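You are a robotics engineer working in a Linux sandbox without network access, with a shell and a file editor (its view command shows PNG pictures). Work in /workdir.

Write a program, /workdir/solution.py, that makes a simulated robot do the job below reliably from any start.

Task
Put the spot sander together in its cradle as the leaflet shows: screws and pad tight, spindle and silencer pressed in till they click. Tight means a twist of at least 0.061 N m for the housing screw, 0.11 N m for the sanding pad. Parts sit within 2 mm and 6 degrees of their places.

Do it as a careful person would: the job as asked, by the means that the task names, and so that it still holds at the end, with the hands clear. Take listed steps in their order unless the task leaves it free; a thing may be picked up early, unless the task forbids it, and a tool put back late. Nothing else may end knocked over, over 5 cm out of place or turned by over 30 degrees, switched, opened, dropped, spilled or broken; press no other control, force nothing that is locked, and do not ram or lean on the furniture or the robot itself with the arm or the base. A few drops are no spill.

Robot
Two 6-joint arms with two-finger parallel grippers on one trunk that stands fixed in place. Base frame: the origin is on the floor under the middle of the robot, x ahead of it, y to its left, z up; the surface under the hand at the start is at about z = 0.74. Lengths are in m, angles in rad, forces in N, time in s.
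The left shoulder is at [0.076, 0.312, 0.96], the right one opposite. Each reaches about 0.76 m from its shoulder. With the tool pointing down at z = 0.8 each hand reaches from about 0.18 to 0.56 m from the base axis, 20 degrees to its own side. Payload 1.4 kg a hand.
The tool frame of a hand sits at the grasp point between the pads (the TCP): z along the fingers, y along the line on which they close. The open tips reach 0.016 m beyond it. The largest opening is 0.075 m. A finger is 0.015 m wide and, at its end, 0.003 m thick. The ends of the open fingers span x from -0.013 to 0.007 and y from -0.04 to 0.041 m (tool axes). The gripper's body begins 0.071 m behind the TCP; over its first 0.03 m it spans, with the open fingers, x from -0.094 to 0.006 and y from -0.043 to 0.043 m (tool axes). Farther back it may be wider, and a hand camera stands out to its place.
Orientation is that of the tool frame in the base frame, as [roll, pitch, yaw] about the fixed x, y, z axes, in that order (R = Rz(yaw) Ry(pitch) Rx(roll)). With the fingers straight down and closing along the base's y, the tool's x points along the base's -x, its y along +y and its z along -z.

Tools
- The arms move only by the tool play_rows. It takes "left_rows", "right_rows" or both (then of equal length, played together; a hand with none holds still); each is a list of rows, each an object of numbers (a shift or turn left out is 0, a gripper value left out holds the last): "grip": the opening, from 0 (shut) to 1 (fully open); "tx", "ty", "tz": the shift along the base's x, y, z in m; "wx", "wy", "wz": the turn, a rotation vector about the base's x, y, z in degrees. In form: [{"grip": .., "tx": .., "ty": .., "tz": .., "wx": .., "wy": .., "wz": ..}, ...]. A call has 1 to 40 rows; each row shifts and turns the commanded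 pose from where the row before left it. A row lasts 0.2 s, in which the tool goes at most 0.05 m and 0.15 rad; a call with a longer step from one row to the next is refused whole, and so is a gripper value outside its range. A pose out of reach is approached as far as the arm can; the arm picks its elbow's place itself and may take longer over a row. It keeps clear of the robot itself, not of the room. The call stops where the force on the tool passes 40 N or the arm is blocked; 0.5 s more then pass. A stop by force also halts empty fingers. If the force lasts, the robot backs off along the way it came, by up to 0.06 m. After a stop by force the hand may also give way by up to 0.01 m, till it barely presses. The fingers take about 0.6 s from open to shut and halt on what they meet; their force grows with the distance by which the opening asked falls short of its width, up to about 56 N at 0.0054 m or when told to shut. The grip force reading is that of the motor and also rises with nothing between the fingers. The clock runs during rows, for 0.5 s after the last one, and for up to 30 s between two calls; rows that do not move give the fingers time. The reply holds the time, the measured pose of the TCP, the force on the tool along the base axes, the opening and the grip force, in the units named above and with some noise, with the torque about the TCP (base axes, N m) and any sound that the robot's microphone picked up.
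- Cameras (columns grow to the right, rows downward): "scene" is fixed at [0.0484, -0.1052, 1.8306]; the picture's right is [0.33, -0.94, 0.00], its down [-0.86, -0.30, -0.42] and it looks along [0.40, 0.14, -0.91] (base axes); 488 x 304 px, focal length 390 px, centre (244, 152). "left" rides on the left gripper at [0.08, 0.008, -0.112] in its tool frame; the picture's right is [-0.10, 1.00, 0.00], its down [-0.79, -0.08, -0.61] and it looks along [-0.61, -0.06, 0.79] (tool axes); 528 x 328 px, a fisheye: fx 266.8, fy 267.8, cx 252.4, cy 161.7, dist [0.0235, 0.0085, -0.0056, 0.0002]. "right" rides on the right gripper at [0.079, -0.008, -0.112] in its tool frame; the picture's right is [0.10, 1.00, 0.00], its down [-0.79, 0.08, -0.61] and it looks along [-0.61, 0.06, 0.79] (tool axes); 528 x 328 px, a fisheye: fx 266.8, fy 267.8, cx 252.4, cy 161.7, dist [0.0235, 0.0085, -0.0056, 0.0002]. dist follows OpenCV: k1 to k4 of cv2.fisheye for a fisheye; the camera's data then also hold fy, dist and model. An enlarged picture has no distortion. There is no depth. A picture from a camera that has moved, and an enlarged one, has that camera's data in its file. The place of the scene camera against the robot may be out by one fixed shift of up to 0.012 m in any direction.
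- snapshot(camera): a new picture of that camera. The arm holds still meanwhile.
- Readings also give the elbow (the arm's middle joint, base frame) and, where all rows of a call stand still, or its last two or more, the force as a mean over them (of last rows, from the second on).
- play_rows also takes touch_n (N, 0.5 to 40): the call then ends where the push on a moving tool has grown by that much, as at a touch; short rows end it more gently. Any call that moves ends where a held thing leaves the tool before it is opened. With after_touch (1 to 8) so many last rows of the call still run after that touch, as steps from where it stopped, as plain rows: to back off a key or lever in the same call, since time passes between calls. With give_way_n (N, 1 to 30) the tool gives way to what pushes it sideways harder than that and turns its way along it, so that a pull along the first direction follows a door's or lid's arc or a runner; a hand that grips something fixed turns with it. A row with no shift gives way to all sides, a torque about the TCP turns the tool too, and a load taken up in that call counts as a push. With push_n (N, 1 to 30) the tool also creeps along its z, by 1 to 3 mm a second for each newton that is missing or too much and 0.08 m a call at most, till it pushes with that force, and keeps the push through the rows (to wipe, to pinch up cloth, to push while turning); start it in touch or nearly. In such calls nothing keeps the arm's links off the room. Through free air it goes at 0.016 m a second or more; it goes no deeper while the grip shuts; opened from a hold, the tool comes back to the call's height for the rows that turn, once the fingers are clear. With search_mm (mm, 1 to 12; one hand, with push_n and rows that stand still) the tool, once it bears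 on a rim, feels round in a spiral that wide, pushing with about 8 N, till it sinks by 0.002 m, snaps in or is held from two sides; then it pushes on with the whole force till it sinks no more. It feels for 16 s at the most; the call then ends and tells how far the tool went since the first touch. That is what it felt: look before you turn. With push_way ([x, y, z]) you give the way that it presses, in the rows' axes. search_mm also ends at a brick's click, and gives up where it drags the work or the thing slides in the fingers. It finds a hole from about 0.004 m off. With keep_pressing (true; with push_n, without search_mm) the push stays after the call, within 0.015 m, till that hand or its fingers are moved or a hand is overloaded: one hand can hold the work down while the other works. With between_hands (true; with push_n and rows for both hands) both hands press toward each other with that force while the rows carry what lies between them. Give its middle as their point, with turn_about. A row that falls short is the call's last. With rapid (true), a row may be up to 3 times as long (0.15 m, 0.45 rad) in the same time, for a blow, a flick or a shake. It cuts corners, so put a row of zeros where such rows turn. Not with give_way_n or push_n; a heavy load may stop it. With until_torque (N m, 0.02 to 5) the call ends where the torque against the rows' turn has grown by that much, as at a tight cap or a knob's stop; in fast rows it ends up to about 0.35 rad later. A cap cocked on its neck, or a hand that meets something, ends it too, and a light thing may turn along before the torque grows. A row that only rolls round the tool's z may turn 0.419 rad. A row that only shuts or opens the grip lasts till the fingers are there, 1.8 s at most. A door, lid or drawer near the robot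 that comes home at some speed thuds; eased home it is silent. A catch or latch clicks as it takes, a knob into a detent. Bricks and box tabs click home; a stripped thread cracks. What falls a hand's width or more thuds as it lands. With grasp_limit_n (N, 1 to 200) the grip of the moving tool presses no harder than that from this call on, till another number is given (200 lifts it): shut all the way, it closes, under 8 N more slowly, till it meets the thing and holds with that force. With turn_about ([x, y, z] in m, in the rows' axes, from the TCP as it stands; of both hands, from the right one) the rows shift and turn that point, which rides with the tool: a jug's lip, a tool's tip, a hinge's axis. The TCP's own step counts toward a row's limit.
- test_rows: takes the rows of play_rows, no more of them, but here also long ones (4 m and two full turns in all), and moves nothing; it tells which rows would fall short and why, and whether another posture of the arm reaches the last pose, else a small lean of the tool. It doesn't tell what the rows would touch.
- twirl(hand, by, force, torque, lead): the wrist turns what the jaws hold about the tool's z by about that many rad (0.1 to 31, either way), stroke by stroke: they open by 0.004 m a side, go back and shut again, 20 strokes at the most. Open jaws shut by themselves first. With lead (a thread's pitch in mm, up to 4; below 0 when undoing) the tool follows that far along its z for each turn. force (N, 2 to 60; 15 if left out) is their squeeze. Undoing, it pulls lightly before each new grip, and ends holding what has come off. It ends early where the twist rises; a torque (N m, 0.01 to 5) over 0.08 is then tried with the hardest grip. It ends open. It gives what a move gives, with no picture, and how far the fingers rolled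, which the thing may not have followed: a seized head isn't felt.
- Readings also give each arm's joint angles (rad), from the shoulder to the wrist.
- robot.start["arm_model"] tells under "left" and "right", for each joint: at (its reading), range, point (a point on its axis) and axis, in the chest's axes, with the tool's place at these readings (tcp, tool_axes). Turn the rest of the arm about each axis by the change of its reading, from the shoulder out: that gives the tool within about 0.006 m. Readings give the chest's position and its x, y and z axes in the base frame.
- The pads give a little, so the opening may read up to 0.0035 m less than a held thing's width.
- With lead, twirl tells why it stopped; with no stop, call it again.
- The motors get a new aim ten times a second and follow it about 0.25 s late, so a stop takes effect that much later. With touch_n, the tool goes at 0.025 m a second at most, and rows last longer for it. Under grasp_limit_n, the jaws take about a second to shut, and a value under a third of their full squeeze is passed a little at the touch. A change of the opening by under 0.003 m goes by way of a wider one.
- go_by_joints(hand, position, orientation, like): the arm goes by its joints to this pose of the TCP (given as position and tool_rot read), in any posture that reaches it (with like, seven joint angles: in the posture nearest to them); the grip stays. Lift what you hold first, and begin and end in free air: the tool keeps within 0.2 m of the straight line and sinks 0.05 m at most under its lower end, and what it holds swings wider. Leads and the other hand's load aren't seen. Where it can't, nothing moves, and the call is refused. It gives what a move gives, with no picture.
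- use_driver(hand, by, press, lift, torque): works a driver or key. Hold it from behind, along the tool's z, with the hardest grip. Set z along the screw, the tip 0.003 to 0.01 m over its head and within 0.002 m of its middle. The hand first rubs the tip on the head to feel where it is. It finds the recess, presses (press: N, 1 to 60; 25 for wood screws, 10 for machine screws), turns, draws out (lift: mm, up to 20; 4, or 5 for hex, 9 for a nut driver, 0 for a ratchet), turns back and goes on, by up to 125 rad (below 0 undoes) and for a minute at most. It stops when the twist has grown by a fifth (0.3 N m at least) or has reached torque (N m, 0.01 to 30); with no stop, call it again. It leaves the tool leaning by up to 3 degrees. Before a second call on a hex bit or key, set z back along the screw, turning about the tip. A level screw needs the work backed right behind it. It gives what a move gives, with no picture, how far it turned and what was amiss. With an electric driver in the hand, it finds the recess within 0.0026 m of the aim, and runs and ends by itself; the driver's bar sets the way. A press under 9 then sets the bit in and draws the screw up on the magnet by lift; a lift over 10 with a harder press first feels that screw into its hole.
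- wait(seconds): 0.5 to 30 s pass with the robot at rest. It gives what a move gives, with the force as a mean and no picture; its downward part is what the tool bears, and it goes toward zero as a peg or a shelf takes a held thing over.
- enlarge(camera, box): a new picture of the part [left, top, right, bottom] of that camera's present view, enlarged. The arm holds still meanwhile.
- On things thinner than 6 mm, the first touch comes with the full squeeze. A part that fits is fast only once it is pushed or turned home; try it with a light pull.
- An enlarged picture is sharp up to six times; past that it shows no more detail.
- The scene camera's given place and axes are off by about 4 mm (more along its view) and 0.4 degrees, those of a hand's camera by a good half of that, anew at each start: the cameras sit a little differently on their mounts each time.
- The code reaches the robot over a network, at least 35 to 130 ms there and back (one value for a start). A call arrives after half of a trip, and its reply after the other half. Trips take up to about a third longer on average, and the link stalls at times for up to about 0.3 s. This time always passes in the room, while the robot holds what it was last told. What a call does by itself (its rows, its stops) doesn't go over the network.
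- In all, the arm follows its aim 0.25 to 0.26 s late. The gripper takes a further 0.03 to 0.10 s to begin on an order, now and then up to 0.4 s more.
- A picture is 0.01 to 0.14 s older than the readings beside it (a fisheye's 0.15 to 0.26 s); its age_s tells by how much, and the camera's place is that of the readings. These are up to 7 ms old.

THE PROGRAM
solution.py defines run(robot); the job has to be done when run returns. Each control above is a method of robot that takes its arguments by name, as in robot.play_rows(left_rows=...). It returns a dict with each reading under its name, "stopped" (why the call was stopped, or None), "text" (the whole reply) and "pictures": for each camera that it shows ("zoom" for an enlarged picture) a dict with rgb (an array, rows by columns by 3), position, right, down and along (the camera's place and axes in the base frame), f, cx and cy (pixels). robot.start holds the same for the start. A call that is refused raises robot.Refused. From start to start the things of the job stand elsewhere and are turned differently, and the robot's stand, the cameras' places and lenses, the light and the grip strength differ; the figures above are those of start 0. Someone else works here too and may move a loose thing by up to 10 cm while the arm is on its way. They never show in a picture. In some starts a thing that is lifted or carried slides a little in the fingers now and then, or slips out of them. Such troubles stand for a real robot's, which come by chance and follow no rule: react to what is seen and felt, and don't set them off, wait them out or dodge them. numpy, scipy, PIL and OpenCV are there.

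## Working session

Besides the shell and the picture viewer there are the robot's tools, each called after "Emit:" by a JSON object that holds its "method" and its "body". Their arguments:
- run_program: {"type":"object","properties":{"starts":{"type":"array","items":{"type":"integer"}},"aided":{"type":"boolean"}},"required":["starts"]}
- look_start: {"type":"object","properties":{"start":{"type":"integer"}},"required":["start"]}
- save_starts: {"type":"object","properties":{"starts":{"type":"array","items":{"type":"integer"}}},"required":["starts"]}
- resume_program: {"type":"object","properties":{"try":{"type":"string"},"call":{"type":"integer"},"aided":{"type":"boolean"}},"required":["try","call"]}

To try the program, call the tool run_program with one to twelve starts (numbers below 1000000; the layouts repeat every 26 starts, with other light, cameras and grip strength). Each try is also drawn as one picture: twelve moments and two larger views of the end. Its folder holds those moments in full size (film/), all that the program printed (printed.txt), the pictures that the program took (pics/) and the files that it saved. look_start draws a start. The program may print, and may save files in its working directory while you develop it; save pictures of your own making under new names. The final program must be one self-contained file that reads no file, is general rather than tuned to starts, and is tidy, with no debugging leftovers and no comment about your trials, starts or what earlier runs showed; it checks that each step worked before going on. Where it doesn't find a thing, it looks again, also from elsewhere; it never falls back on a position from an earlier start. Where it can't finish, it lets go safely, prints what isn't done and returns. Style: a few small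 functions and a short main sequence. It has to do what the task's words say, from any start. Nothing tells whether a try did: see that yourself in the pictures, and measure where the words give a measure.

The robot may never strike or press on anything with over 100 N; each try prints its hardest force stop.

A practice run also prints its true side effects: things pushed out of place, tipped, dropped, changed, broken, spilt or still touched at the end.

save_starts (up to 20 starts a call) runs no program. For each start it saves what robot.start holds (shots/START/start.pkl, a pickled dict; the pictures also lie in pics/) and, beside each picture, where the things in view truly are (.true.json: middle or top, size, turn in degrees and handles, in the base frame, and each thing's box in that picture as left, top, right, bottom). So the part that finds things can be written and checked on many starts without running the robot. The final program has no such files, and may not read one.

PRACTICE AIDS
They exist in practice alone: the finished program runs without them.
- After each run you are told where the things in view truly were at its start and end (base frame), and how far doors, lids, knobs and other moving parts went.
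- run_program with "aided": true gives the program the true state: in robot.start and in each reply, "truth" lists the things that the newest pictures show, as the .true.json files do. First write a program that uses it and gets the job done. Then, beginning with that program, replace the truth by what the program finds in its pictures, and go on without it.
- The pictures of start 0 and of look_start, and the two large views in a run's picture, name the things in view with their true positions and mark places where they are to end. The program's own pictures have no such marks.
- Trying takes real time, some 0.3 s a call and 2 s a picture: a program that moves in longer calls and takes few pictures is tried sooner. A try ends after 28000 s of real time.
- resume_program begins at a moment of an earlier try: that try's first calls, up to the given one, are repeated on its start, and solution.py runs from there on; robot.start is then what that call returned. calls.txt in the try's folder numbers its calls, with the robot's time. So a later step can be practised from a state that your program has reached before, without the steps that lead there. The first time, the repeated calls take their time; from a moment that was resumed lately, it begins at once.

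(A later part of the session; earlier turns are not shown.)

```bash
cd /workdir && cat src/h_hands.py
```

```text
# ---------------------------------------------------------------- picking up and setting down

def best_grasp(bench, part, onward=True):
    """The arm and the grasp that suit where the part is, and onward also where it goes."""
    eases = [bench.pick_ease(arm, part) for arm in bench.arms]
    if onward:
        eases = [both(ease, bench.goal_ease(arm, part)) if ease.max() > -np.inf else ease for arm, ease in zip(bench.arms, eases)]
    k, i, j = np.unravel_index(np.argmax(eases), np.shape(eases))
    return bench.arms[k], part.grasps[i, j], np.max(eases)


def far_grasp(bench, part):
    """The arm and a grasp on the near side of a part that lies just beyond the usual reach."""
    place, p = part.place, part.place[:3, 3]
    inward = unit(min(((SHOULDER[arm.hand] + arm.model.base - p) * [1, 1, 0] for arm in bench.arms), key=np.linalg.norm))
    part.place = shifted(place, 0.014 * inward)
    arm, grasp, ease = best_grasp(bench, part, onward=False)
    part.place = place
    return arm, inv(place) @ shifted(place @ grasp, 0.006 * inward), ease


def pick(bench, arm, part, grasp):
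    """Takes a part; returns False, and leaves it, if a close look shows it so far off that the grasp needs a new thought."""
    bench.park(bench.other(arm))
    bench.travel(arm, shifted(part.T @ grasp, hover(part) * UP), min(part.hold.width + OPENING + 0.003, WIDEST))
    planned = part.T
    if not bench.locate(arm, part, 0.018):
        raise Trouble(f'the {part.name} is not where it was')
    off = gap(planned @ grasp, part.T @ grasp)
    log('   located', fmt(off))
    if np.linalg.norm(off[:3]) > 0.008 or np.linalg.norm(off[3:]) > 7 * DEG:
        return False
    close_on(bench, arm, part, grasp)
    rise, rack = 0.02, part.rack
    if rack:
        rise += 0.015 + (part.goal[2, 3] + part.seat.depth if rack.thing is bench.cradle else rack.thing.shape.high[2]) - part.T[2, 3]
    arm.held, arm.in_hand, part.rack = part, squared(part, inv(arm.T) @ part.T), None
    arm.planned = squared(part, inv(grasp))
    log('   width', arm.width * 1e3, 'in hand err', fmt(gap(inv(grasp), arm.in_hand)[:3]))
    arm.rise(max(rise, 0.02))
    see_held(bench, arm, play=0.3 if rack else 1.5)
    return True


def close_on(bench, arm, part, grasp):
    """Comes down and grips a part. In a rack, which shows just where the fingers are, it does so until they are right."""
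    for high in (hover(part) - 0.014, 0, 0):
        if not arm.settle(part.T @ grasp, max(high, 0.01)):
            raise Trouble(f'the hand does not get to the {part.name}')
        arm.grip(0, grasp_limit_n=part.hold.force)
        gripped = abs(arm.width - part.hold.width + 1.5 * MM) < 2.5 * MM and arm.width > part.hold.width / 2
        if part.rack:
            bench.locate(arm, part, 0.006)
        if gripped and (not part.rack or np.linalg.norm(gap(part.T @ grasp, arm.T)[:3]) < 2.8 * MM):
            return
        if not part.rack:
            break
        log('   regrip', arm.width * 1e3, fmt(gap(part.T @ grasp, arm.T)))
        arm.grip(min(part.hold.width + OPENING, WIDEST))
    raise Trouble(f'the fingers missed the {part.name}')


def squared(part, in_hand):
    """A part's pose in the tool frame once the pads have centred it and set it square."""
    R = rot(np.cross(in_hand[:3, 2], unit(in_hand[:3, 2] * [1, 0, 1]))) @ in_hand[:3, :3]
    if part.shape is VANE or not part.period:
        side = np.sign(R[1, 1]) if part.period else -1 if R[0, 2] > 0 else 1
        R = np.array([np.cross([0, side, 0], R[:, 2]), [0, side, 0], R[:, 2]]).T
    grip = part.hold.low * UP
    return pose(carry(in_hand, grip) * [1, 0, 1] - R @ grip, R)


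def shank_shown(view, T):
    """How much of a screw's shank (m, across the line of sight) shows where it should at that pose, less what does not."""
    samples = view.edges([(SHANK, np.eye(4))], T)
    if len(samples) == 0:
        return 0
    offset, clarity = view.nearest_edges(*view.project(samples, T), 4)
    across = np.linalg.norm(np.cross(T[:3, 2], unit(T[:3, 3] - view.T[:3, 3])))
    return (np.exp(-offset ** 2 / 8) * np.minimum(2 * clarity, 1) - 0.4).sum() * across * SHANK.step * MM / 2


def swung_screw(view, T, closing):
    """A held screw's pose, swung about its head if its shank then shows clearly better."""
    head, sight = carry(T, 0.051 * UP), unit(T[:3, 3] - view.T[:3, 3])
    swings = [pose(head, rot(sight * aside * DEG) @ rot(closing * swing * DEG)) @ shifted(T, -head)
              for swing in (-20, -14, -9, -5, 5, 9, 14, 20, 27, 35, 44, 54, 65) for aside in (-4, -2, 0, 2, 4)]
    best = max(swings, key=partial(shank_shown, view))
    gain = shank_shown(view, best) - max(shank_shown(view, T), shank_shown(view, fit([view], [(SCREW, np.eye(4))], T, doubt(0.3, 1.5)).T))
    if gain > 1.2 * MM: log('   swing', gain / MM, fmt(gap(T, best)))
    return best if gain > 2 * MM else T


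def see_held(bench, arm, view=None, play=0.3):
    """Measures how the part sits in the fingers. It may have slid down, or turned between the pads."""
    part, T = arm.held, arm.T @ arm.in_hand
    view = view or bench.look(arm, carry(T, part.shape.middle), part.shape.radius + 0.008, part)
    if len(view.edges(part.group, T)) < 15:
        return
    closing, axis = arm.T[:3, 1], T[:3, 2]
    to_foot = np.eye(6)
    to_foot[:3, 3:] = np.cross(axis * part.hold.low, np.eye(3)).T
    fits, thin = [], part.shape in (SCREW, VANE)
    for play, slide, swing, reach in ((play / 2, 0.2, 1.5, 0.004), (0.6, 2, 6, 0.01)) if thin else ((play, 1.5, 1.5, 0.004), (2, 4, 6, 0.012)):
        cov = doubt((play, play, slide), 0.4)
        cov[3:, 3:] += (swing * DEG) ** 2 * (np.outer(closing, closing) + np.outer(axis, axis) * (part.shape is not VANE))
        fits.append(search(view, part.group, T, to_foot @ cov @ to_foot.T, reach, enough=0.6))
        if fits[-1].match > 0.55:
            break
    found = fits[-1] if fits[-1].match > fits[0].match + 0.08 else fits[0]
    if play > 1 or VERBOSE: log('   held', [round(float(f.match), 2) for f in fits], fmt(gap(arm.in_hand, inv(arm.T) @ found.T)))
    if found.match < 0.35:
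        raise Trouble(f'the {part.name} does not show in the fingers')
    arm.in_hand = inv(arm.T) @ found.T


def let_go(arm):
    """Opens the fingers a little and draws them up, clear of the part."""
    part = arm.held
    arm.held = None
    arm.go(arm.T)
    arm.grip(min(part.hold.width + 0.006, WIDEST))
    arm.rise(hover(part) + 0.01, 0.01)


def better_place(bench, arm):
    """A free place on the table for the held part, from where a hand can take it on to its seat."""
    part, obstacles = arm.held, bench.obstacles()
    own = shifted(part.rests[0], -carry(part.rests[0], part.shape.middle) * [1, 1, 0])
    spots = np.array([flat(x, y) for x in np.arange(-0.19, 0.13, 0.02) for y in np.arange(-0.4, 0.41, 0.02)])
    ring = np.array([(*polar(part.shape.radius * k, a), 0.01, 0) for a in range(0, 360, 30) for k in (0.5, 1)])
    room = clearance(spots, ring, obstacles, 0.035)
    chosen = []
    for k in np.argsort(-room + 0.02 * np.abs(spots[:, 1, 3])):
        if room[k] > 0.012 and all(np.linalg.norm(spots[k, :2, 3] - T[:2, 3]) > 0.045 for T in chosen):
            chosen.append(spots[k])
    places = np.array([T @ flat(yaw=a * DEG) @ own for T in chosen[:24] for a in range(0, 360, 12)])
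    ease = hold_ease(arm, places @ inv(arm.in_hand), part.hold.width, 0.03, obstacles)
    places, ease = places[ease > -np.inf], ease[ease > -np.inf]
    if not len(places):
        raise Trouble(f'there is no room for the {part.name}')
    onward = np.full(len(places), -9.0)
    for other in bench.arms:
        goal = bench.goal_ease(other, part)
        if goal.max() > -np.inf:
            able = goal > goal.max() - 0.8
            onward = np.maximum(onward, both(reach_ease(other, places[:, None] @ part.grasps[able], 0.03), goal[able]).max(1))
    best = []
    for k in np.argsort(-both(ease, onward))[:30:3]:
        part.place = places[k]
        best.append((both(ease[k], max(best_grasp(bench, part)[2], -9)), k))
        if best[-1][0] > 0.6:
            break
    log('   better place', best, fp(places[max(best)[1]]))
    return places[max(best)[1]]


def set_down(bench, arm):
    part, place = arm.held, better_place(bench, arm)
    T = place @ inv(arm.in_hand)
    bench.travel(arm, shifted(T, 0.02 * UP))
    arm.go(shifted(T, -0.005 * UP), step=0.004)
    part.place = shifted(place, (arm.T[:3, 3] - T[:3, 3]) * [1, 1, 0])
    let_go(arm)


def choose_twin(bench, first, second):
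    """Of two loose parts that are alike, lets the first be the one that is easier to take to its seat."""
    ease = best_grasp(bench, first)[2]
    first.place, second.place = second.place, first.place
    if best_grasp(bench, first)[2] < ease:
        first.place, second.place = second.place, first.place


def fetch(bench, part):
    """Takes a part with a hold that suits its seat, if need be by way of another place; returns the arm."""
    relays, lift = 0, 0
    for _ in range(8):
        arm, grasp, ease = best_grasp(bench, part)
        direct = ease > -np.inf
        if direct and not relays and not part.home:
            at_seat = any_turn(part, bench.seat_ease(arm, part, part.goal @ part.grasps))[(part.grasps == grasp).all((2, 3))].max()
            direct = at_seat > max(bench.goal_ease(other, part).max() for other in bench.arms) - 0.45
        log('#####', part.name, arm.hand, 'ease', ease, 'direct', direct, 'lean', lean_of(grasp))
        if not direct:
            arm, grasp, ease = best_grasp(bench, part, onward=False)
        if ease == -np.inf and not part.rack:
            arm, grasp, ease = far_grasp(bench, part)
        if ease == -np.inf:
            break
        if pick(bench, arm, part, shifted(grasp, lift * UP)):
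            tips = carry(inv(arm.in_hand), TIP_CORNERS)[:, 2].min()
            too_deep = part in bench.bearings and relays < 3 and tips < 2.9 * MM
            log('   tips', tips / MM, 'lift', lift / MM)
            if direct and not too_deep:
                return arm
            set_down(bench, arm)
            relays, lift = relays + 1, lift + too_deep * min(4 * MM - tips, 1.5 * MM)
    raise Trouble(f'no hand can take the {part.name} to its seat')


# ---------------------------------------------------------------- putting a part in

def choose_seat(bench, arm, poses):
    """Of the poses on its mate that are as good as each other, gives the held part the one that suits the hold."""
    part = arm.held
    actual, planned = (part.seat.mate.T @ poses @ inv(in_hand) for in_hand in (arm.in_hand, arm.planned))
    ease = np.max([bench.seat_ease(arm, part, actual), bench.seat_ease(arm, part, planned) - 1, arm.slack(actual) - 20], 0)
    part.seat = part.seat._replace(pose=poses[ease.argmax()])
    log('   seat ease', ease.max(), 'heading', head_of(over_seat(arm, 0)), 'lean', lean_of(over_seat(arm, 0)))


def see_mate(bench, view, part):
    mate = part.seat.mate
    found = bench.refit(view, mate, bench.sander(), mate.play)
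    if found.match > 0.4:
        mate.sits = level(inv(mate.seat.mate.T) @ found.T, mate.sits[2, 3])


def see_both(bench, arm):
    """Looks at the held part and at its mate in one picture; returns the nudge that would take the part home."""
    part, T = arm.held, arm.T @ arm.in_hand
    low, high = np.array([*part.goal[:2, 3] * 0.7, max(part.goal[2, 3] - 0.03, 0.02)]), carry(T, part.shape.high * UP)
    view = bench.sight(arm, (low + high) / 2, max(0.058, np.linalg.norm(high - low) / 2 + part.shape.high[0]))
    see_mate(bench, view, part)
    view.blockers = [b for b in view.blockers if b[0] is not part.shape] + [(t.shape, t.T, 0.3 * MM) for t in bench.sander()]
    if part.shape is not VANE or (arm.T @ arm.in_hand)[2, 3] > part.goal[2, 3] + part.seat.depth + MM:
        see_held(bench, arm, view)
    return gap(arm.T @ arm.in_hand, part.goal)


def outward(arm):
    """The level directions away from the shoulder and across."""
    a = arm.model.true_joints(arm.q)[0]
    return np.array([[np.cos(a), np.sin(a), 0], [-np.sin(a), np.cos(a), 0]])


def over_seat(arm, height, aside=(0, 0)):
    """The tool's pose with the held part that high over its goal, and that far outward and across."""
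    return shifted(arm.held.goal, height * UP + aside @ outward(arm)) @ inv(arm.in_hand)


def align(bench, arm, aside, fine):
    """Brings the held part over its seat, and leaves in the arm's lead what it took to get it there."""
    height = arm.held.seat.depth + 5 * MM
    for _ in range(7):
        aims = arm.drop(over_seat(arm, height, aside), fine=fine)
        arm.move(aims, 0.02)
        see_both(bench, arm)
        T = over_seat(arm, height, aside)
        miss = gap(arm.T @ arm.in_hand, T @ arm.in_hand)
        out, across = outward(arm) @ miss[:3]
        log('   miss out %.2f across %.2f z %.1f' % (out / MM, across / MM, miss[2] / MM), miss[3:] / DEG, fine, (arm.lead * 1e3).round())
        coarse, fine = not fine, abs(arm.change_for(T)[0]) < 0.006
        done = fine and abs(across) < 0.35 * MM and abs(out) < 1.2 * MM and abs(miss[2]) < 3.2 * MM and np.abs(miss[3:]).max() < 1.7 * DEG
        aim = aims[-1] + arm.change_for(T, fine) * (0.8 if coarse else 0.6) * ([0, 1, 1, 1, 0, 0] if done else 1)
        if coarse and fine:
            aim[0] = arm.q[0]
        arm.lead_by(aim - arm.aim_for(T))
        if done:
            break


LANDINGS = np.array([(-1, 0.2), (-2, 0.2), (-1, 0), (0, 0.2), (-2.5, 0.6), (-1.5, -0.3), (-0.5, 0.9), (-1.5, -0.6)]) * MM


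def feel_in(bench, arm):
    """Lowers the held part until it has entered its seat, and tells how high over its goal it then is.

    A part pressed on a rim slides most easily outward, so it lands a little inward and is swept across the mouth.
    """
    depth, stop = arm.held.seat.depth, arm.held.seat.stop
    play, tilt = {SPINDLE: (3.2 * MM, 0.15), SCREW: (1.1 * MM, 0.3)}.get(arm.held.shape, (1.1 * MM, 0.15))
    for k, aside in enumerate(LANDINGS):
        align(bench, arm, aside, k > 0)
        arm.go(*[over_seat(arm, depth - down * MM, aside) for down in range(-4, 6)])
        for nudge in range(3):
            miss = see_both(bench, arm)
            (out, across), inside = outward(arm) @ miss[:3], depth + miss[2]
            log('   down', nudge, 'out %.2f across %.2f' % (out / MM, across / MM), 'in by %.1f' % (inside / MM), miss[3:] / DEG)
            if inside > min(1.8 * MM, 0.55 * (depth - stop)) and np.hypot(out, across) < play + tilt * inside:
                return -miss[2]
            if nudge == 2 or abs(across) > 1.2 * MM or out < -1.6 * MM:
                break
            if nudge == 0 and (out > 0.3 * MM or inside < -0.3 * MM):
                arm.shove((min(inside, 0) - 2 * MM) * UP + (out + 2.5 * MM) * (out > 0) * outward(arm)[0], 0.001)
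            else:
                arm.wiggle(0.03 if inside > MM else 0.02)
        if inside > 2 * MM:
            arm.rise(inside + 0.008, 0.005)
    raise Trouble(f'the {arm.held.name} does not go in')


def slide_home(bench, arm, height):
    """Lowers a part that has entered its seat to where it is let go, or as far as it will go."""
    depth, stop = arm.held.seat.depth, arm.held.seat.stop
    near = 0.7 * MM
    for extra in np.array([3, 3, 6, 6, 9]) * MM:
        if height < stop + near:
            return
        if near > 0.7 * MM:
            arm.go(over_seat(arm, max(height - 4 * MM, stop - extra)), step=0.006)
            arm.wiggle(0.025)
        arm.go(*[over_seat(arm, h) for h in np.arange(height - 0.012, stop, -0.012)], over_seat(arm, stop - extra), step=0.004)
        miss = see_both(bench, arm)
        log('   home', extra / MM, 'out %.2f across %.2f' % tuple(outward(arm) @ miss[:3] / MM), 'height %.1f' % (-miss[2] / MM), miss[3:] / DEG)
        height, near = -miss[2], np.clip((depth - stop) / 3, 1.6 * MM, 3 * MM)


def click_home(arm):
    """Presses the held part down, ever harder, until it clicks."""
    q = arm.aim_for(over_seat(arm, 0))
    for force in (4, 8, 12, 16, 22):
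        if not arm.clicked:
            arm.press(q, force)
    arm.move([q], 0.015)
    log('   clicked', arm.clicked, fmt(gap(arm.T @ arm.in_hand, arm.held.goal)))
    if not arm.clicked:
        raise Trouble(f'the {arm.held.name} does not click')


def check_seat(bench, arm, part):
    """Looks for a part in or on its seat. It then sits there, or stands on the cradle to be taken again; tells whether it showed.
    A part that has been turned in its thread stays there."""
    def stand(height):
        part.sits, part.rack = None, Rack(bench.cradle, shifted(part.goal, height * UP))
    seat, thread = part.seat, part.seat.thread
    rest, caught = (thread.rest, part.turns_left < thread.turns) if thread else (0, False)
    height = rest * max(part.turns_left, 0) / thread.turns if thread else 0
    stand(height)
    view = bench.sight(arm, (carry(part.T, part.shape.high * UP) + 0.03 * UP) / 2, 0.06 + part.shape.high[0] / 2 + 0.1 * part.T[2, 3])
    see_mate(bench, view, part)
    stand(height)
    play, wide = (0.15, doubt((0.4, 0.4, 3), (0.6, 0.6, 4))) if part.shape is SCREW else (0.5, doubt(3, (5, 5, 8)))
    found = bench.refit(view, part, bench.sander() + [part], doubt((play, play, 3), (4 * play, 4 * play, 4)), 0.004)
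    if found.match < (0.45 if part.shape is VANE else 0.6):
        for height in np.linspace(0, rest, 3) if caught else np.arange(0, seat.depth + 0.004, 0.006):
            stand(height)
            other = bench.refit(view, part, bench.sander() + [part], wide, 0.003 if caught else 0.008)
            found = other if other.match > found.match + 0.08 and other.count > (0.5 if thread else 0.7) * found.count else found
    off, shown = gap(part.goal, found.T), found.match > 0.45
    log('   result', found.match, found.count, fmt(off))
    high, aside, tilt = (3.5, 3.5, 12) if part.shape is VANE else (2.5 if seat.clicks or thread else 1.3, 1.8, 3)
    if shown and off[2] < rest + high * MM and np.hypot(*off[:2]) < aside * MM and np.hypot(*off[3:5]) < tilt * DEG:
        part.sits, part.rack = level(inv(seat.mate.T) @ found.T, seat.pose[2, 3] + off[2] * bool(thread)), None
    elif caught:
        part.sits, part.rack, shown = seat.pose, None, False
    else:
        part.rack = Rack(bench.cradle, found.T) if shown else None
    return shown


def put_in(bench, arm):
    """Takes the held part to its seat, lets it go there and looks how it sits."""
    part = arm.held
    choose_seat(bench, arm, np.array([slot @ flat(yaw=a) for slot in bench.free_slots() for a in (0, np.pi)])
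                if part in bench.vanes else part.seats())
    bench.travel(arm, over_seat(arm, part.seat.depth + 0.018))
    see_both(bench, arm)
    arm.clicked = False
    slide_home(bench, arm, feel_in(bench, arm))
    if part in bench.vanes:
        turn_rotor(bench, arm)
        arm.shove(3.5 * MM * unit((bench.rotor.T[:3, 3] - part.goal[:3, 3]) * [1, 1, 0]), 0.002)
    if part.seat.clicks:
        click_home(arm)
    let_go(arm)
    if not check_seat(bench, arm, part):
        raise Trouble(f'the {part.name} does not show in its seat')
```

```bash
cd /workdir && cat src/i_steps.py
```

```text
# ---------------------------------------------------------------- turning the rotor, the screws and the pad

def rotor_way(bench, arm, turn):
    """The tool's poses as the held vane turns the rotor, a little too far so as to take up the play."""
    T = over_seat(arm, arm.held.seat.stop)
    return np.array([turned(T, bench.rotor.T[:3, 3], a) for a in [*np.linspace(0, turn + 5 * DEG * np.sign(turn), 10), turn]])


def rotor_turn(bench, arm):
    """The rotor's turn that this hold allows and that brings another slot within reach, or last the rotor to its own place."""
    vane, rotor, slots = arm.held, bench.rotor, bench.free_slots(arm.held)
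    off = yaw_of(rotor.T) - yaw_of(rotor.goal)

    def ease(tools):
        return np.clip(bench.seat_ease(arm, vane, tools), 3 * np.minimum(arm.slack(tools), 0) - 4, 0.2)

    def worth(turn):
        way, onward = rotor_way(bench, arm, turn), -10 * abs(wrap(off + turn, rotor.period))
        if abs(turn) > 18 * DEG and arm.slack(way).min() < min(arm.slack(way[0]), 0.04):
            return -np.inf
        if slots:
            poses = np.array([rotor.T @ flat(yaw=turn) @ slot @ flat(yaw=a) for slot in slots for a in (0, np.pi)])
            onward = max(ease(poses @ inv(arm.in_hand)).max(), ease(poses[:, None] @ vane.grasps[LEANS < 45 * DEG, 0]).max() - 1)
        return ease(shifted(way[4::3], -vane.seat.stop * UP)).min() + 1.2 * onward - 0.5 * turn ** 2
    return max(np.arange(-2, 3) * 36 * DEG - wrap(off, 36 * DEG), key=worth)


def turn_rotor(bench, arm):
    """Turns the rotor by the held vane, which is half in its slot."""
    rotor = bench.rotor
    target = yaw_of(rotor.T) + rotor_turn(bench, arm)
    for _ in range(4):
        turn = wrap(target - yaw_of(rotor.T))
        log('   rotor off', wrap(yaw_of(rotor.T) - yaw_of(rotor.goal)) / DEG, 'turn', turn / DEG, fp(rotor.T))
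        if abs(turn) < (5 if bench.free_slots(arm.held) else 2) * DEG:
            return
        arm.go(*rotor_way(bench, arm, turn))
        rotor.sits = rotor.sits @ flat(yaw=turn)
        see_both(bench, arm)


def stroke_for(bench, part):
    """The arm that turns a threaded part best, and the tool's poses in a stroke, clockwise, in the part's frame.
    A good stroke is long, and begins with room for the fingers."""
    ways, obstacles, tools = [], bench.obstacles(part), level(part.goal, part.goal[2, 3]) @ part.grasps
    for arm in bench.arms:
        ease = hold_ease(arm, tools, part.hold.width, 0.02, obstacles, part.goal[2, 3] + part.hold.low + 3 * MM)
        able = (ease > -0.6) & (np.abs(LEANS) < 40 * DEG)[:, None] & (np.abs(arm.model.read_joints(tools)[..., 5]) < 1.7)
        for i, j in np.argwhere(able):
            on = (j - np.arange(42)) % len(HEADINGS)
            on = on[np.cumprod(able[i, on]) > 0]
            if len(on) > 5:
                ways.append((np.log(len(on)) + 0.42 * ease[i, j] - 1.3 * max(LEANS[i] - 30 * DEG, 0), arm, part.grasps[i, on]))
    if not ways:
        raise Trouble(f'no hand can turn the {part.name}')
    return max(ways, key=lambda way: way[0])[1:]


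def stroke_poses(part, grasps):
    """The tool's poses in a stroke. They lie so deep that the fingertips round a screw rest on the housing."""
    return level(part.T, part.goal[2, 3] - MM) @ grasps


def height_of(bench, arm, part):
    """Measures how high a threaded part still stands."""
    if not check_seat(bench, arm, part) or part.sits is None:
        raise Trouble(f'the {part.name} does not stand in its thread')
    return part.T[2, 3] - part.goal[2, 3]


def has_grip(arm, part, T):
    return abs(arm.width - part.hold.width + 1.2 * MM) < 2 * MM and np.linalg.norm(gap(arm.T, T)[:2]) < 4.5 * MM


def come_onto(bench, arm, part, grasps, force):
    """Looks at a threaded part from the start of a stroke, comes down and grips it; returns its height."""
    width = part.seat.thread.opening
    for _ in range(3):
        if arm.width < width - 3 * MM:
            arm.grip(width)
        bench.park(bench.other(arm))
        arm.unsure = True
        bench.travel(arm, shifted(stroke_poses(part, grasps)[0], 0.026 * UP), width)
        height = height_of(bench, arm, part)
        T = stroke_poses(part, grasps)[0]
        arm.settle(shifted(T, 0.017 * UP), 0.01, 2 * MM, 3)
        arm.go(*[shifted(T, up * MM * UP) for up in (11, 6, 3, 0)])
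        arm.grip(0, grasp_limit_n=force)
        log('   onto', force, fmt(gap(T, arm.T)), 'w %.1f' % (arm.width * 1e3), 'height %.1f' % (height * 1e3))
        if has_grip(arm, part, T):
            return height
    raise Trouble(f'the fingers miss the {part.name}')


def turn_so_far(arm, poses):
    return np.argmin([np.linalg.norm(gap(T, arm.T)[3:]) for T in poses]) * HEADINGS[1]


def quick_stroke(arm, part, poses):
    """Turns the gripped part along these poses, goes back over it with open fingers and grips it anew; returns the turn."""
    width = part.seat.thread.opening
    forth = [joints(arm.hand, arm.aim), *arm.aims_along(poses)[[*range(4, len(poses) - 1, 4), -1, -1]]]
    back = [arm.aim_for(T) for T in shifted(poses[:0:-6], 0.021 * UP)] + arm.drop(poses[0], 0.017)
    forth, back = arm.rows(forth, 0.1, 0.44), arm.rows([forth[-1], *back], 0.1, 0.44)
    stopped = arm.play([*forth, forth[-1], *back, back[-1]], [0] * len(forth) + [width] * (len(back) + 1) + [0], rapid=True)
    miss = gap(arm.T, poses[0])[:3]
    log('   stroke', (len(poses) - 1) * 4, 'miss', miss @ arm.T[:3, :3] * 1e3, 'z %.1f' % (-miss[2] * 1e3), 'w %.1f' % (arm.width * 1e3), stopped[:60])
    along = unit(np.cross(arm.T[:3, 1], UP))
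    arm.lead_by(0.4 * arm.change_for(shifted(arm.T, along * (along @ miss))))
    return turn_so_far(arm, poses) if stopped else (len(poses) - 1) * HEADINGS[1]


def run_down(bench, arm, part, grasps):
    """Turns a threaded part with a light grip until it should be tight; returns its height."""
    thread, ready = part.seat.thread, False
    for _ in range(90):
        if not ready or part.turns_left < 0.1:
            height = come_onto(bench, arm, part, grasps, thread.light)
            part.turns_left = max(part.turns_left, (height - 1.5 * MM) / thread.rest * thread.turns)
            if part.turns_left < 0.1:
                return height
        poses = stroke_poses(part, grasps[:int(part.turns_left * len(HEADINGS)) + 2])
        part.turns_left -= quick_stroke(arm, part, poses) / (2 * np.pi)
        ready = has_grip(arm, part, poses[0]) and not arm.unsure
    raise Trouble(f'the {part.name} does not run down')


def firm_stroke(arm, part, poses, test):
    """Turns the gripped part slowly along these poses, bearing down on it, or as a test only until it takes the torque.
    Returns the turn, and whether the torque ended it."""
    thread, aims = part.seat.thread, arm.aims_along(poses)[[*range(1, len(poses)), -1]]
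    if test:
        stopped = arm.move(aims, until_torque=thread.torque)
    else:
        stopped = arm.move([q + arm.strain(q, -thread.press * UP) for q in aims])
    log('   hard', turn_so_far(arm, poses) / DEG, test, stopped[30:60], 'w %.1f' % (arm.width * 1e3), (arm.T[:3, 3] - poses[int(turn_so_far(arm, poses) / HEADINGS[1] + .5)][:3, 3]) * 1e3)
    return turn_so_far(arm, poses), 'torque grew' in stopped


def screw_down(bench, part):
    """Runs a threaded part down and turns it on with a hard grip, until its torque has twice stopped the hand at once,
    or the fingers have slid two turns round the seated part."""
    arm, grasps = stroke_for(bench, part)
    log('##### screw down', part.name, arm.hand, len(grasps) * 4, 'lean', lean_of(grasps[0]))
    thread, stops, slid, height = part.seat.thread, 0, 0, run_down(bench, arm, part, grasps)
    arm.grip(0, grasp_limit_n=thread.hard)
    for _ in range(30):
        turn, stopped = firm_stroke(arm, part, stroke_poses(part, grasps[:30]), slid >= thread.slide)
        stops, slid = stops + stopped if turn < 30 * DEG else 0, slid + turn * (height < MM)
        if stops == 2 or slid > 12:
            break
        height = come_onto(bench, arm, part, grasps, thread.hard)
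    arm.grip(thread.opening)
    arm.rise(0.03)
    if stops < 2 and slid < 12 or height_of(bench, arm, part) > 1.5 * MM:
        raise Trouble(f'the {part.name} does not come tight')
```

```bash
cd /workdir && cat src/k_main.py src/e_arm.py
```

```text
# ---------------------------------------------------------------- the job

TRIES = 6


def get_ready(bench):
    """Learns where the hands truly are, finds everything and frees what is covered."""
    find_cradle(bench)
    find_leaflet(bench)
    for arm in bench.arms:
        bench.park(arm)
        arm.find_fingers()
    for arm in bench.arms:
        calibrate(bench, arm, [(0, 15, 0.33)], 0.13, 0.06)
    survey(bench, bench.racks + tuple(part for part in bench.parts if part.hold and not part.rack))
    for arm in bench.arms:
        calibrate(bench, arm, [(-35, 20, 0.22), (35, 20, 0.22)], 0.09, 0.02)
    unstack(bench)
    choose_twin(bench, *bench.bearings)


def calibrate(bench, arm, views, radius, reach):
    bench.park(bench.other(arm))
    for offset, lean, distance in views:
        bench.travel(arm, bench.viewpoint(arm, 0.03 * UP, distance, offset * DEG, lean * DEG))
        bench.sight(arm, radius=radius, reach=reach)


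def look_from(bench, part, T):
    """Brings the nearer hand to where it sees a part that stands at T; returns that arm."""
    p = carry(T, part.shape.middle)
    arm = max(bench.arms, key=lambda arm: -abs(arm.bearing(p)))
    bench.park(bench.other(arm))
    bench.travel(arm, bench.viewpoint(arm, p, 0.2), WIDEST)
    return arm


def recover(bench, part):
    """After a mishap: takes the hands clear, lays a loose part down for a new hold, or finds out where the part has got to."""
    arm = bench.busy
    near, arm.unsure = arm.T[:3, 3] * [1, 1, 0], True
    if not arm.held:
        arm.grip(min(part.hold.width + OPENING, WIDEST))
    arm.rise(0.025 + (part.seat.depth if arm.held else hover(part)), 0.008)
    if arm.held:
        return None if part.home else set_down(bench, arm)
    if part.sits is not None or np.hypot(*near[:2] - part.goal[:2, 3]) < 0.06:
        if check_seat(bench, look_from(bench, part, part.goal), part) or part.sits is not None:
            return
    if part.home:
        part.rack = part.home
        if bench.locate(look_from(bench, part, part.T), part, 0.015):
            return
    part.rack = None
    survey(bench, [part], near)


def persist(bench, part, step):
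    """Does a step on a part until the step tells that it has worked."""
    trouble = None
    for _ in range(TRIES):
        try:
            if trouble:
                recover(bench, part)
            trouble = None
            if step():
                return
        except Trouble as found:
            trouble = found
            log('TROUBLE', trouble)
            print(f'Setback: {trouble}.')
    raise trouble or Trouble(f'the {part.name} does not sit in its seat')


def unstack(bench):
    """Lays aside each part that lies on another."""
    def step():
        if bench.lies_on_another(part):
            arm, grasp, ease = best_grasp(bench, part, onward=False)
            if ease == -np.inf:
                raise Trouble(f'no hand can lay the {part.name} aside')
            if pick(bench, arm, part, grasp):
                set_down(bench, arm)
        return not bench.lies_on_another(part)
    for part in bench.parts:
        persist(bench, part, step)


def mount(bench, part):
    def step():
        if part.sits is None:
            put_in(bench, next((arm for arm in bench.arms if arm.held), None) or fetch(bench, part))
        return part.sits is not None
    persist(bench, part, step)


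def tighten(bench, part):
    def step():
        mount(bench, part)
        screw_down(bench, part)
        return True
    persist(bench, part, step)


def clear_hands(bench):
    for arm in bench.arms:
        with suppress(Trouble):
            if arm.held:
                arm.rise(arm.held.seat.depth + 0.02)
                set_down(bench, arm)
        with suppress(Trouble):
            arm.rise(0.03)
            bench.park(arm)


def steps_of(bench):
    """The leaflet's steps, each with its name."""
    steps = [('finding the parts', partial(get_ready, bench))]
    steps += [(f'fitting the {part.name}', partial(mount, bench, part)) for part in bench.parts[1:-3]]
    steps += [('tightening a screw', partial(tighten, bench, screw)) for screw in bench.screws]
    steps += [(f'fitting the {part.name}', partial(mount, bench, part)) for part in bench.parts[-3:]]
    return steps + [('tightening the pad', partial(tighten, bench, bench.pad))]


def run(robot):
    bench = Bench(robot)
    steps = steps_of(bench)
    try:
        while steps:
            steps[0][1]()
            steps.pop(0)
    except Trouble as trouble:
        print(f'Stopped, as {trouble}. Not done:', '; '.join(name for name, _ in steps))
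    clear_hands(bench)


# ---------------------------------------------------------------- an arm and where its hand truly is

class Trouble(Exception):
    """A step did not work."""


class Calibration:
    """A Kalman filter for the errors of an arm's readings.

    Its state: for each joint an offset, a passing error, a gain, a sag and a backlash; then the place of
    the base in the bench frame and a turn of the camera on its mount.
    """
    PASSING = np.array([1.5, 1.5, 2.5, 4, 2.5, 4]) * 1e-3
    USUAL = np.array([0, 0.9, 1.5, 0.6, 0, 0])
    BACKLASH = np.array([2.9, 1.5, 1.8, 2, 2, 2.4]) * 1e-3
    FRICTION = np.array([3.5, 6, 4, 3, 2, 3]) * 1e-3

    def __init__(self, hand, base):
        self.hand, self.lash, self.drag = hand, np.zeros(6), np.zeros(6)
        self.x = np.r_[np.zeros(12), np.zeros(12), -self.BACKLASH, base, np.zeros(3)]
        self.P = np.diag(np.r_[[0.05] * 6, self.PASSING, [0.012] * 6, 0, [0.05] * 4, 0, [0.0007] * 6,
                               0.008, 0.008, 0.004, [0.004] * 3] ** 2)

    @property
    def base(self):
        return self.x[30:33]

    def terms(self, q, lash):
        return np.ones(6), np.ones(6), q - self.USUAL, levers(q), self.lash if lash is None else lash

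    def true_joints(self, q, lash=None):
        return q + sum(term * x for term, x in zip(self.terms(q, lash), self.x[:30].reshape(5, 6)))

    def true_pose(self, q):
        return shifted(forward(self.hand, self.true_joints(q)), self.base)

    def read_joints(self, T, lash=None):
        """What the joints read with the tool truly at T."""
        true = q = joints(self.hand, shifted(T, -self.base))
        for _ in range(3):
            q = q + true - self.true_joints(q, lash)
        return q

    def follow(self, change):
        """Takes a change of the joints' aims through their friction and their backlash."""
        pull = self.drag + change
        self.drag = np.clip(pull, -self.FRICTION, self.FRICTION)
        self.lash = np.clip(self.lash + (pull - self.drag) / self.BACKLASH, -1, 1)

    def moved(self, change):
        keep = np.ones(len(self.x))
        keep[6:12] = np.exp(-np.linalg.norm(change) / 0.4 - 0.02)
        self.x, self.P = self.x * keep, self.P * np.outer(keep, keep)
        self.P[6:12, 6:12] += np.diag((1 - keep[6:12] ** 2) * self.PASSING ** 2)

    def effect(self, q, camera, p):
        """How each state shifts and turns what the camera places at p."""
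        _, points, axes = linkage(self.hand, self.true_joints(q))
        about_joints = np.vstack([np.cross(axes, p - points - self.base).T, axes.T])
        about_camera = np.vstack([np.cross(camera[:3, :3].T, p - camera[:3, 3]).T, camera[:3, :3]])
        return np.hstack([*(about_joints * term for term in self.terms(q, None)), np.eye(6, 3), about_camera])

    def correct(self, q, camera, seen, known, cov):
        """Learns from a fit of a thing whose pose is known to cov, and returns the thing's likeliest pose."""
        H = self.effect(q, camera, seen.T[:3, 3])
        miss = gap(seen.T, known)
        rough = doubt(*(0.1 + 0.06 * np.linalg.norm(miss.reshape(2, 3), axis=1) / (MM, DEG)))
        weight = np.linalg.inv(H @ self.P @ H.T + 2 * seen.cov + rough + cov)
        gain = self.P @ H.T @ weight
        self.x, self.P = self.x + gain @ miss, self.P - gain @ H @ self.P
        return nudged(known, -cov @ weight @ miss)


def fisheye_pixel(picture, d):
    off_axis = np.hypot(d[0], d[1])
    a = np.arctan2(off_axis, d[2])
    r = a * np.polyval([*picture['dist'][::-1], 1], a * a) / max(off_axis, 1e-9)
    return np.array([picture['cx'] + picture['f'] * r * d[0], picture['cy'] + picture['fy'] * r * d[1]])


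class Arm:
    """An arm. It comes to every exact place from above and with each joint from the same side, so that
    friction and backlash always leave about the same lead between a joint's aim and its reading."""
    SIDES = np.array([-1, 1, 1, -1, -1, -1])
    ASIDE = np.array([14, 12, 14, 4, 11, 13]) * 1e-3
    LEAD = SIDES * np.array([3.5, 6.5, 3.5, 4, 3, 2.5]) * 1e-3
    MOST = np.array([14, 25, 45, 30, 22, 20]) * 1e-3
    STIFFNESS = np.array([80, 80, 80, 10, 10, 10])

    def __init__(self, robot, hand, base):
        self.robot, self.hand, self.model = robot, hand, Calibration(hand, base)
        self.q, self.held, self.in_hand, self.planned, self.clicked = None, None, None, None, False
        self.lead, self.unsure = self.LEAD, False
        self.take(robot.start)
        self.aim = forward(hand, self.q)
        picture = robot.start['pictures'][hand]
        self.lens = self.mount = inv(self.aim) @ camera_pose(picture)
        self.optics = {k: picture[k] for k in ('f', 'fy', 'cx', 'cy', 'dist')} | {'size': np.array(picture['rgb'].shape[1::-1])}

    def read(self, T):
        q = joints(self.hand, T)
        if self.q is not None:
            self.model.moved(q - self.q)
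        self.q, self.pinned = q, None

    def take(self, reply):
        h = self.hand
        self.read(pose(reply[h + '_position'], Rotation.from_euler('xyz', reply[h + '_tool_rot']).as_matrix()))
        self.width = reply[h + '_grip_width']
        self.clicked |= any(line.startswith('heard') and ('snap' in line or 'click' in line) for line in reply.get('text', '').splitlines())

    @property
    def T(self):
        return self.pinned if self.pinned is not None else self.model.true_pose(self.q)

    @property
    def camera(self):
        return self.T @ self.lens @ pose(R=rot(self.model.x[33:]))

    def slack(self, T):
        q = self.model.read_joints(T)
        return np.minimum(slack(q), slack(self.model.true_joints(q)))

    def bearing(self, p):
        """The direction in which the arm reaches out to p."""
        out = p - self.model.base - SHOULDER[self.hand]
        return np.arctan2(out[1], out[0])

    def play(self, aims, width=None, **options):
        """Plays a row for each commanded pose, with one width or one each; returns why the call was stopped, if it was."""
        steps = list(zip(aims, np.broadcast_to(width, len(aims))))
        while steps:
            rows, played = [], [self.aim]
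            for aim, width in steps[:40]:
                d = gap(played[-1], aim)
                shift, turn = d[:3].round(4), (d[3:] / DEG).round(1)
                played.append(nudged(played[-1], np.r_[shift, turn * DEG]))
                rows.append(dict(zip(('tx', 'ty', 'tz', 'wx', 'wy', 'wz'), np.r_[shift, turn].tolist())))
                if width is not None:
                    rows[-1]['grip'] = float(np.clip(width / WIDEST, 0, 1))
            try:
                reply = self.robot.play_rows(**{self.hand + '_rows': rows}, **options)
            except self.robot.Refused as refusal:
                raise Trouble(f'the {self.hand} arm refused a move: {refusal}')
            for change in np.diff(joints(self.hand, np.array(played)), axis=0):
                self.model.follow(change)
            self.take(reply)
            stopped = str(reply['stopped'] or SHORT * (SHORT in reply['text']))
            self.aim, steps = (forward(self.hand, self.q), []) if stopped else (played[-1], steps[40:])
            self.unsure |= bool(stopped)
        if self.held and ('left the tool' in stopped or self.width < self.held.hold.width / 2):
            part, self.held = self.held, None
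            raise Trouble(f'the {part.name} slipped out of the fingers')
        return stopped

    def grip(self, width, **options):
        return self.play([self.aim], width, **options)

    def find_aim(self):
        """After a stop it is unsure what pose the robot aims at; a drop in free air shows it."""
        self.unsure = False
        self.move(self.drop(self.T), 0.02)
        self.aim = forward(self.hand, self.aim_for(self.T))

    def lead_by(self, change):
        extra = self.lead + change - self.LEAD
        self.lead = self.LEAD + extra / max(np.abs(extra / self.MOST).max(), 1)

    def strain(self, q, force):
        """How far the joints' aims must lead for the fingertips to bear on something with that force."""
        T, points, axes = linkage(self.hand, self.model.true_joints(q))
        return np.cross(axes, carry(T, [0, 0, 0.013]) - points) @ force / self.STIFFNESS

    def aim_for(self, T):
        q = self.model.read_joints(T, self.SIDES)
        return q + self.lead + self.strain(q, UP * (self.held.weight if self.held else 0))

    def aims_along(self, poses):
        """Joint aims that lead the tool along these poses, whichever way each joint then turns."""
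        sides = np.tanh(np.gradient(self.model.read_joints(poses), axis=0) / 0.004)
        return self.model.read_joints(poses, sides) + self.lead + (sides - self.SIDES) * self.model.FRICTION

    def rows(self, aims, step=0.04, turn=0.14):
        return [T for a, b in zip(aims, aims[1:]) for T in sweep(self.hand, a, b, step, turn)]

    def move(self, aims, step=0.04, **options):
        """Goes through these joint aims, in rows at most a step long."""
        return self.play(self.rows([joints(self.hand, self.aim), *aims], step), **options)

    def go(self, *poses, **options):
        return self.move([self.aim_for(T) for T in (*poses, poses[-1])], **options)

    def rise(self, by, step=0.012):
        self.go(self.T, *climb(self, self.T, self.T[2, 3] + by), step=step)

    def press(self, q, force):
        """Bears down with that force at the place where these joint aims would hold the tool."""
        return self.move([q + self.strain(q, -force * UP)] * 2, 0.005)

    def wiggle(self, size):
        """Circles with the wrist about the present aim, outward and in again."""
        q, turns = joints(self.hand, self.aim), np.arange(1, 24) * np.pi / 4
        self.move([q + size * np.sin(a / 6) ** 0.5 * np.array([0, 0, 0, np.cos(a), np.sin(a), np.sin(a / 1.5)]) for a in turns] + [q])

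    def shove(self, by, step):
        """Moves the present aim so that a free tool would shift by that much."""
        self.move([joints(self.hand, self.aim) + self.aim_for(shifted(self.T, by)) - self.aim_for(self.T)] * 2, step)

    def drop(self, T, high=0.01, fine=False):
        """Joint aims that come down to T from that much higher. In a fine drop the shoulder does not turn."""
        aims = [self.aim_for(shifted(T, up * UP)) for up in (high, 6.6 * MM, 3.3 * MM, 0, 0)]
        return [aims[0] - self.SIDES * self.ASIDE * (np.arange(6) >= fine)] * 2 + aims

    def change_for(self, T, fine=False):
        """The change of the joints that takes the tool to T; a fine one leaves the shoulder's turn to the wrist."""
        change = self.model.read_joints(T) - self.model.read_joints(self.T)
        if not fine:
            return change
        _, points, axes = linkage(self.hand, self.q)
        tip = carry(forward(self.hand, self.q) @ self.in_hand, [0, 0, 0])
        J = np.vstack([np.cross(axes, tip - points).T / (0.1 * MM), axes.T / (0.5 * DEG)])
        return np.r_[0, np.linalg.lstsq(J[:, 1:], J @ change, rcond=None)[0]]

    def settle(self, T, high, within=1.5 * MM, tries=5):
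        """Drops to T until the readings agree; tells whether they roughly do."""
        for k in range(tries):
            aims = self.drop(T, high)
            self.move(aims[2:3] * (k > 0) + aims, 0.02)
            miss = gap(self.T, T)
            self.lead_by(self.change_for(T) * (0.5 if k else 0.6))
            off = max(np.hypot(*miss[:2]), abs(miss[2]))
            if off < within * (1 + k / 5):
                break
        return off < 4 * MM

    def body(self):
        """The hand's shapes, each with its pose."""
        return [(shape, self.T @ at) for shape, at in fingers(self.width) + [(PALM, np.eye(4))]]

    def limbs(self):
        """The whole arm as obstacles to the other."""
        _, points, _ = linkage(self.hand, self.model.true_joints(self.q))
        line = [a + (b - a) * k for a, b in ((points[2], points[3]), (points[3], points[4])) for k in (0, 0.25, 0.5, 0.75)]
        return self.body() + [(CAMERA, self.T)] + [(LINK, pose(p + self.model.base)) for p in line]

    def look(self, p, radius):
        """An enlarged picture of the ball of that radius around p."""
        d = carry(inv(self.camera), p)
        return self.enlarge(fisheye_pixel(self.optics, d), np.clip(self.optics['f'] * radius / np.linalg.norm(d), 30, 160))

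    def enlarge(self, middle, half):
        middle = np.clip(middle, half, self.optics['size'] - half)
        picture = self.robot.enlarge(camera=self.hand, box=np.r_[middle - half, middle + half].tolist())['pictures']['zoom']
        self.read(camera_pose(picture) @ inv(self.mount))
        view = View(picture, self.camera)
        view.blockers = [(shape, T, 1.2 * MM) for shape, T in self.body()]
        return view

    def learn(self, view, seen, known, cov=np.zeros((6, 6))):
        """Corrects the arm's errors, and the view's pose, by a fit in that view."""
        before, self.pinned = self.camera, None
        T = self.model.correct(self.q, view.T, seen, known, cov)
        view.shift(self.camera @ inv(before))
        return T

    def pin(self, view, T):
        """Takes the view's exact pose, and with it the tool's until the arm moves."""
        change = T @ inv(view.T)
        self.pinned = change @ self.T
        view.shift(change)

    def find_fingers(self):
        """Places the camera against the open fingers."""
        view = self.look(carry(self.T, [0, 0, -0.003]), 0.058)
        view.T, view.blockers, group = self.mount, [], fingers(self.width)
        found = search(view, group, np.eye(4), doubt(5, 0.2), 0.009)
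        if found.match > 0.6:
            self.lens = inv(found.T) @ self.mount
        return found.match > 0.6


WIDEST, SHORT = 0.075, 'out of reach'


def sweep(hand, a, b, step, turn=0.14):
    """Tool poses along the straight way between two sets of joint angles, at most a step and a turn apart."""
    count = 1
    while True:
        poses = [forward(hand, a + (b - a) * k / count) for k in range(count + 1)]
        gaps = np.array([gap(A, B) for A, B in zip(poses, poses[1:])])
        most = max(np.linalg.norm(gaps[:, :3], axis=1).max() / step, np.linalg.norm(gaps[:, 3:], axis=1).max() / turn)
        if most <= 1:
            return poses[1:]
        count = int(count * most) + 1
```

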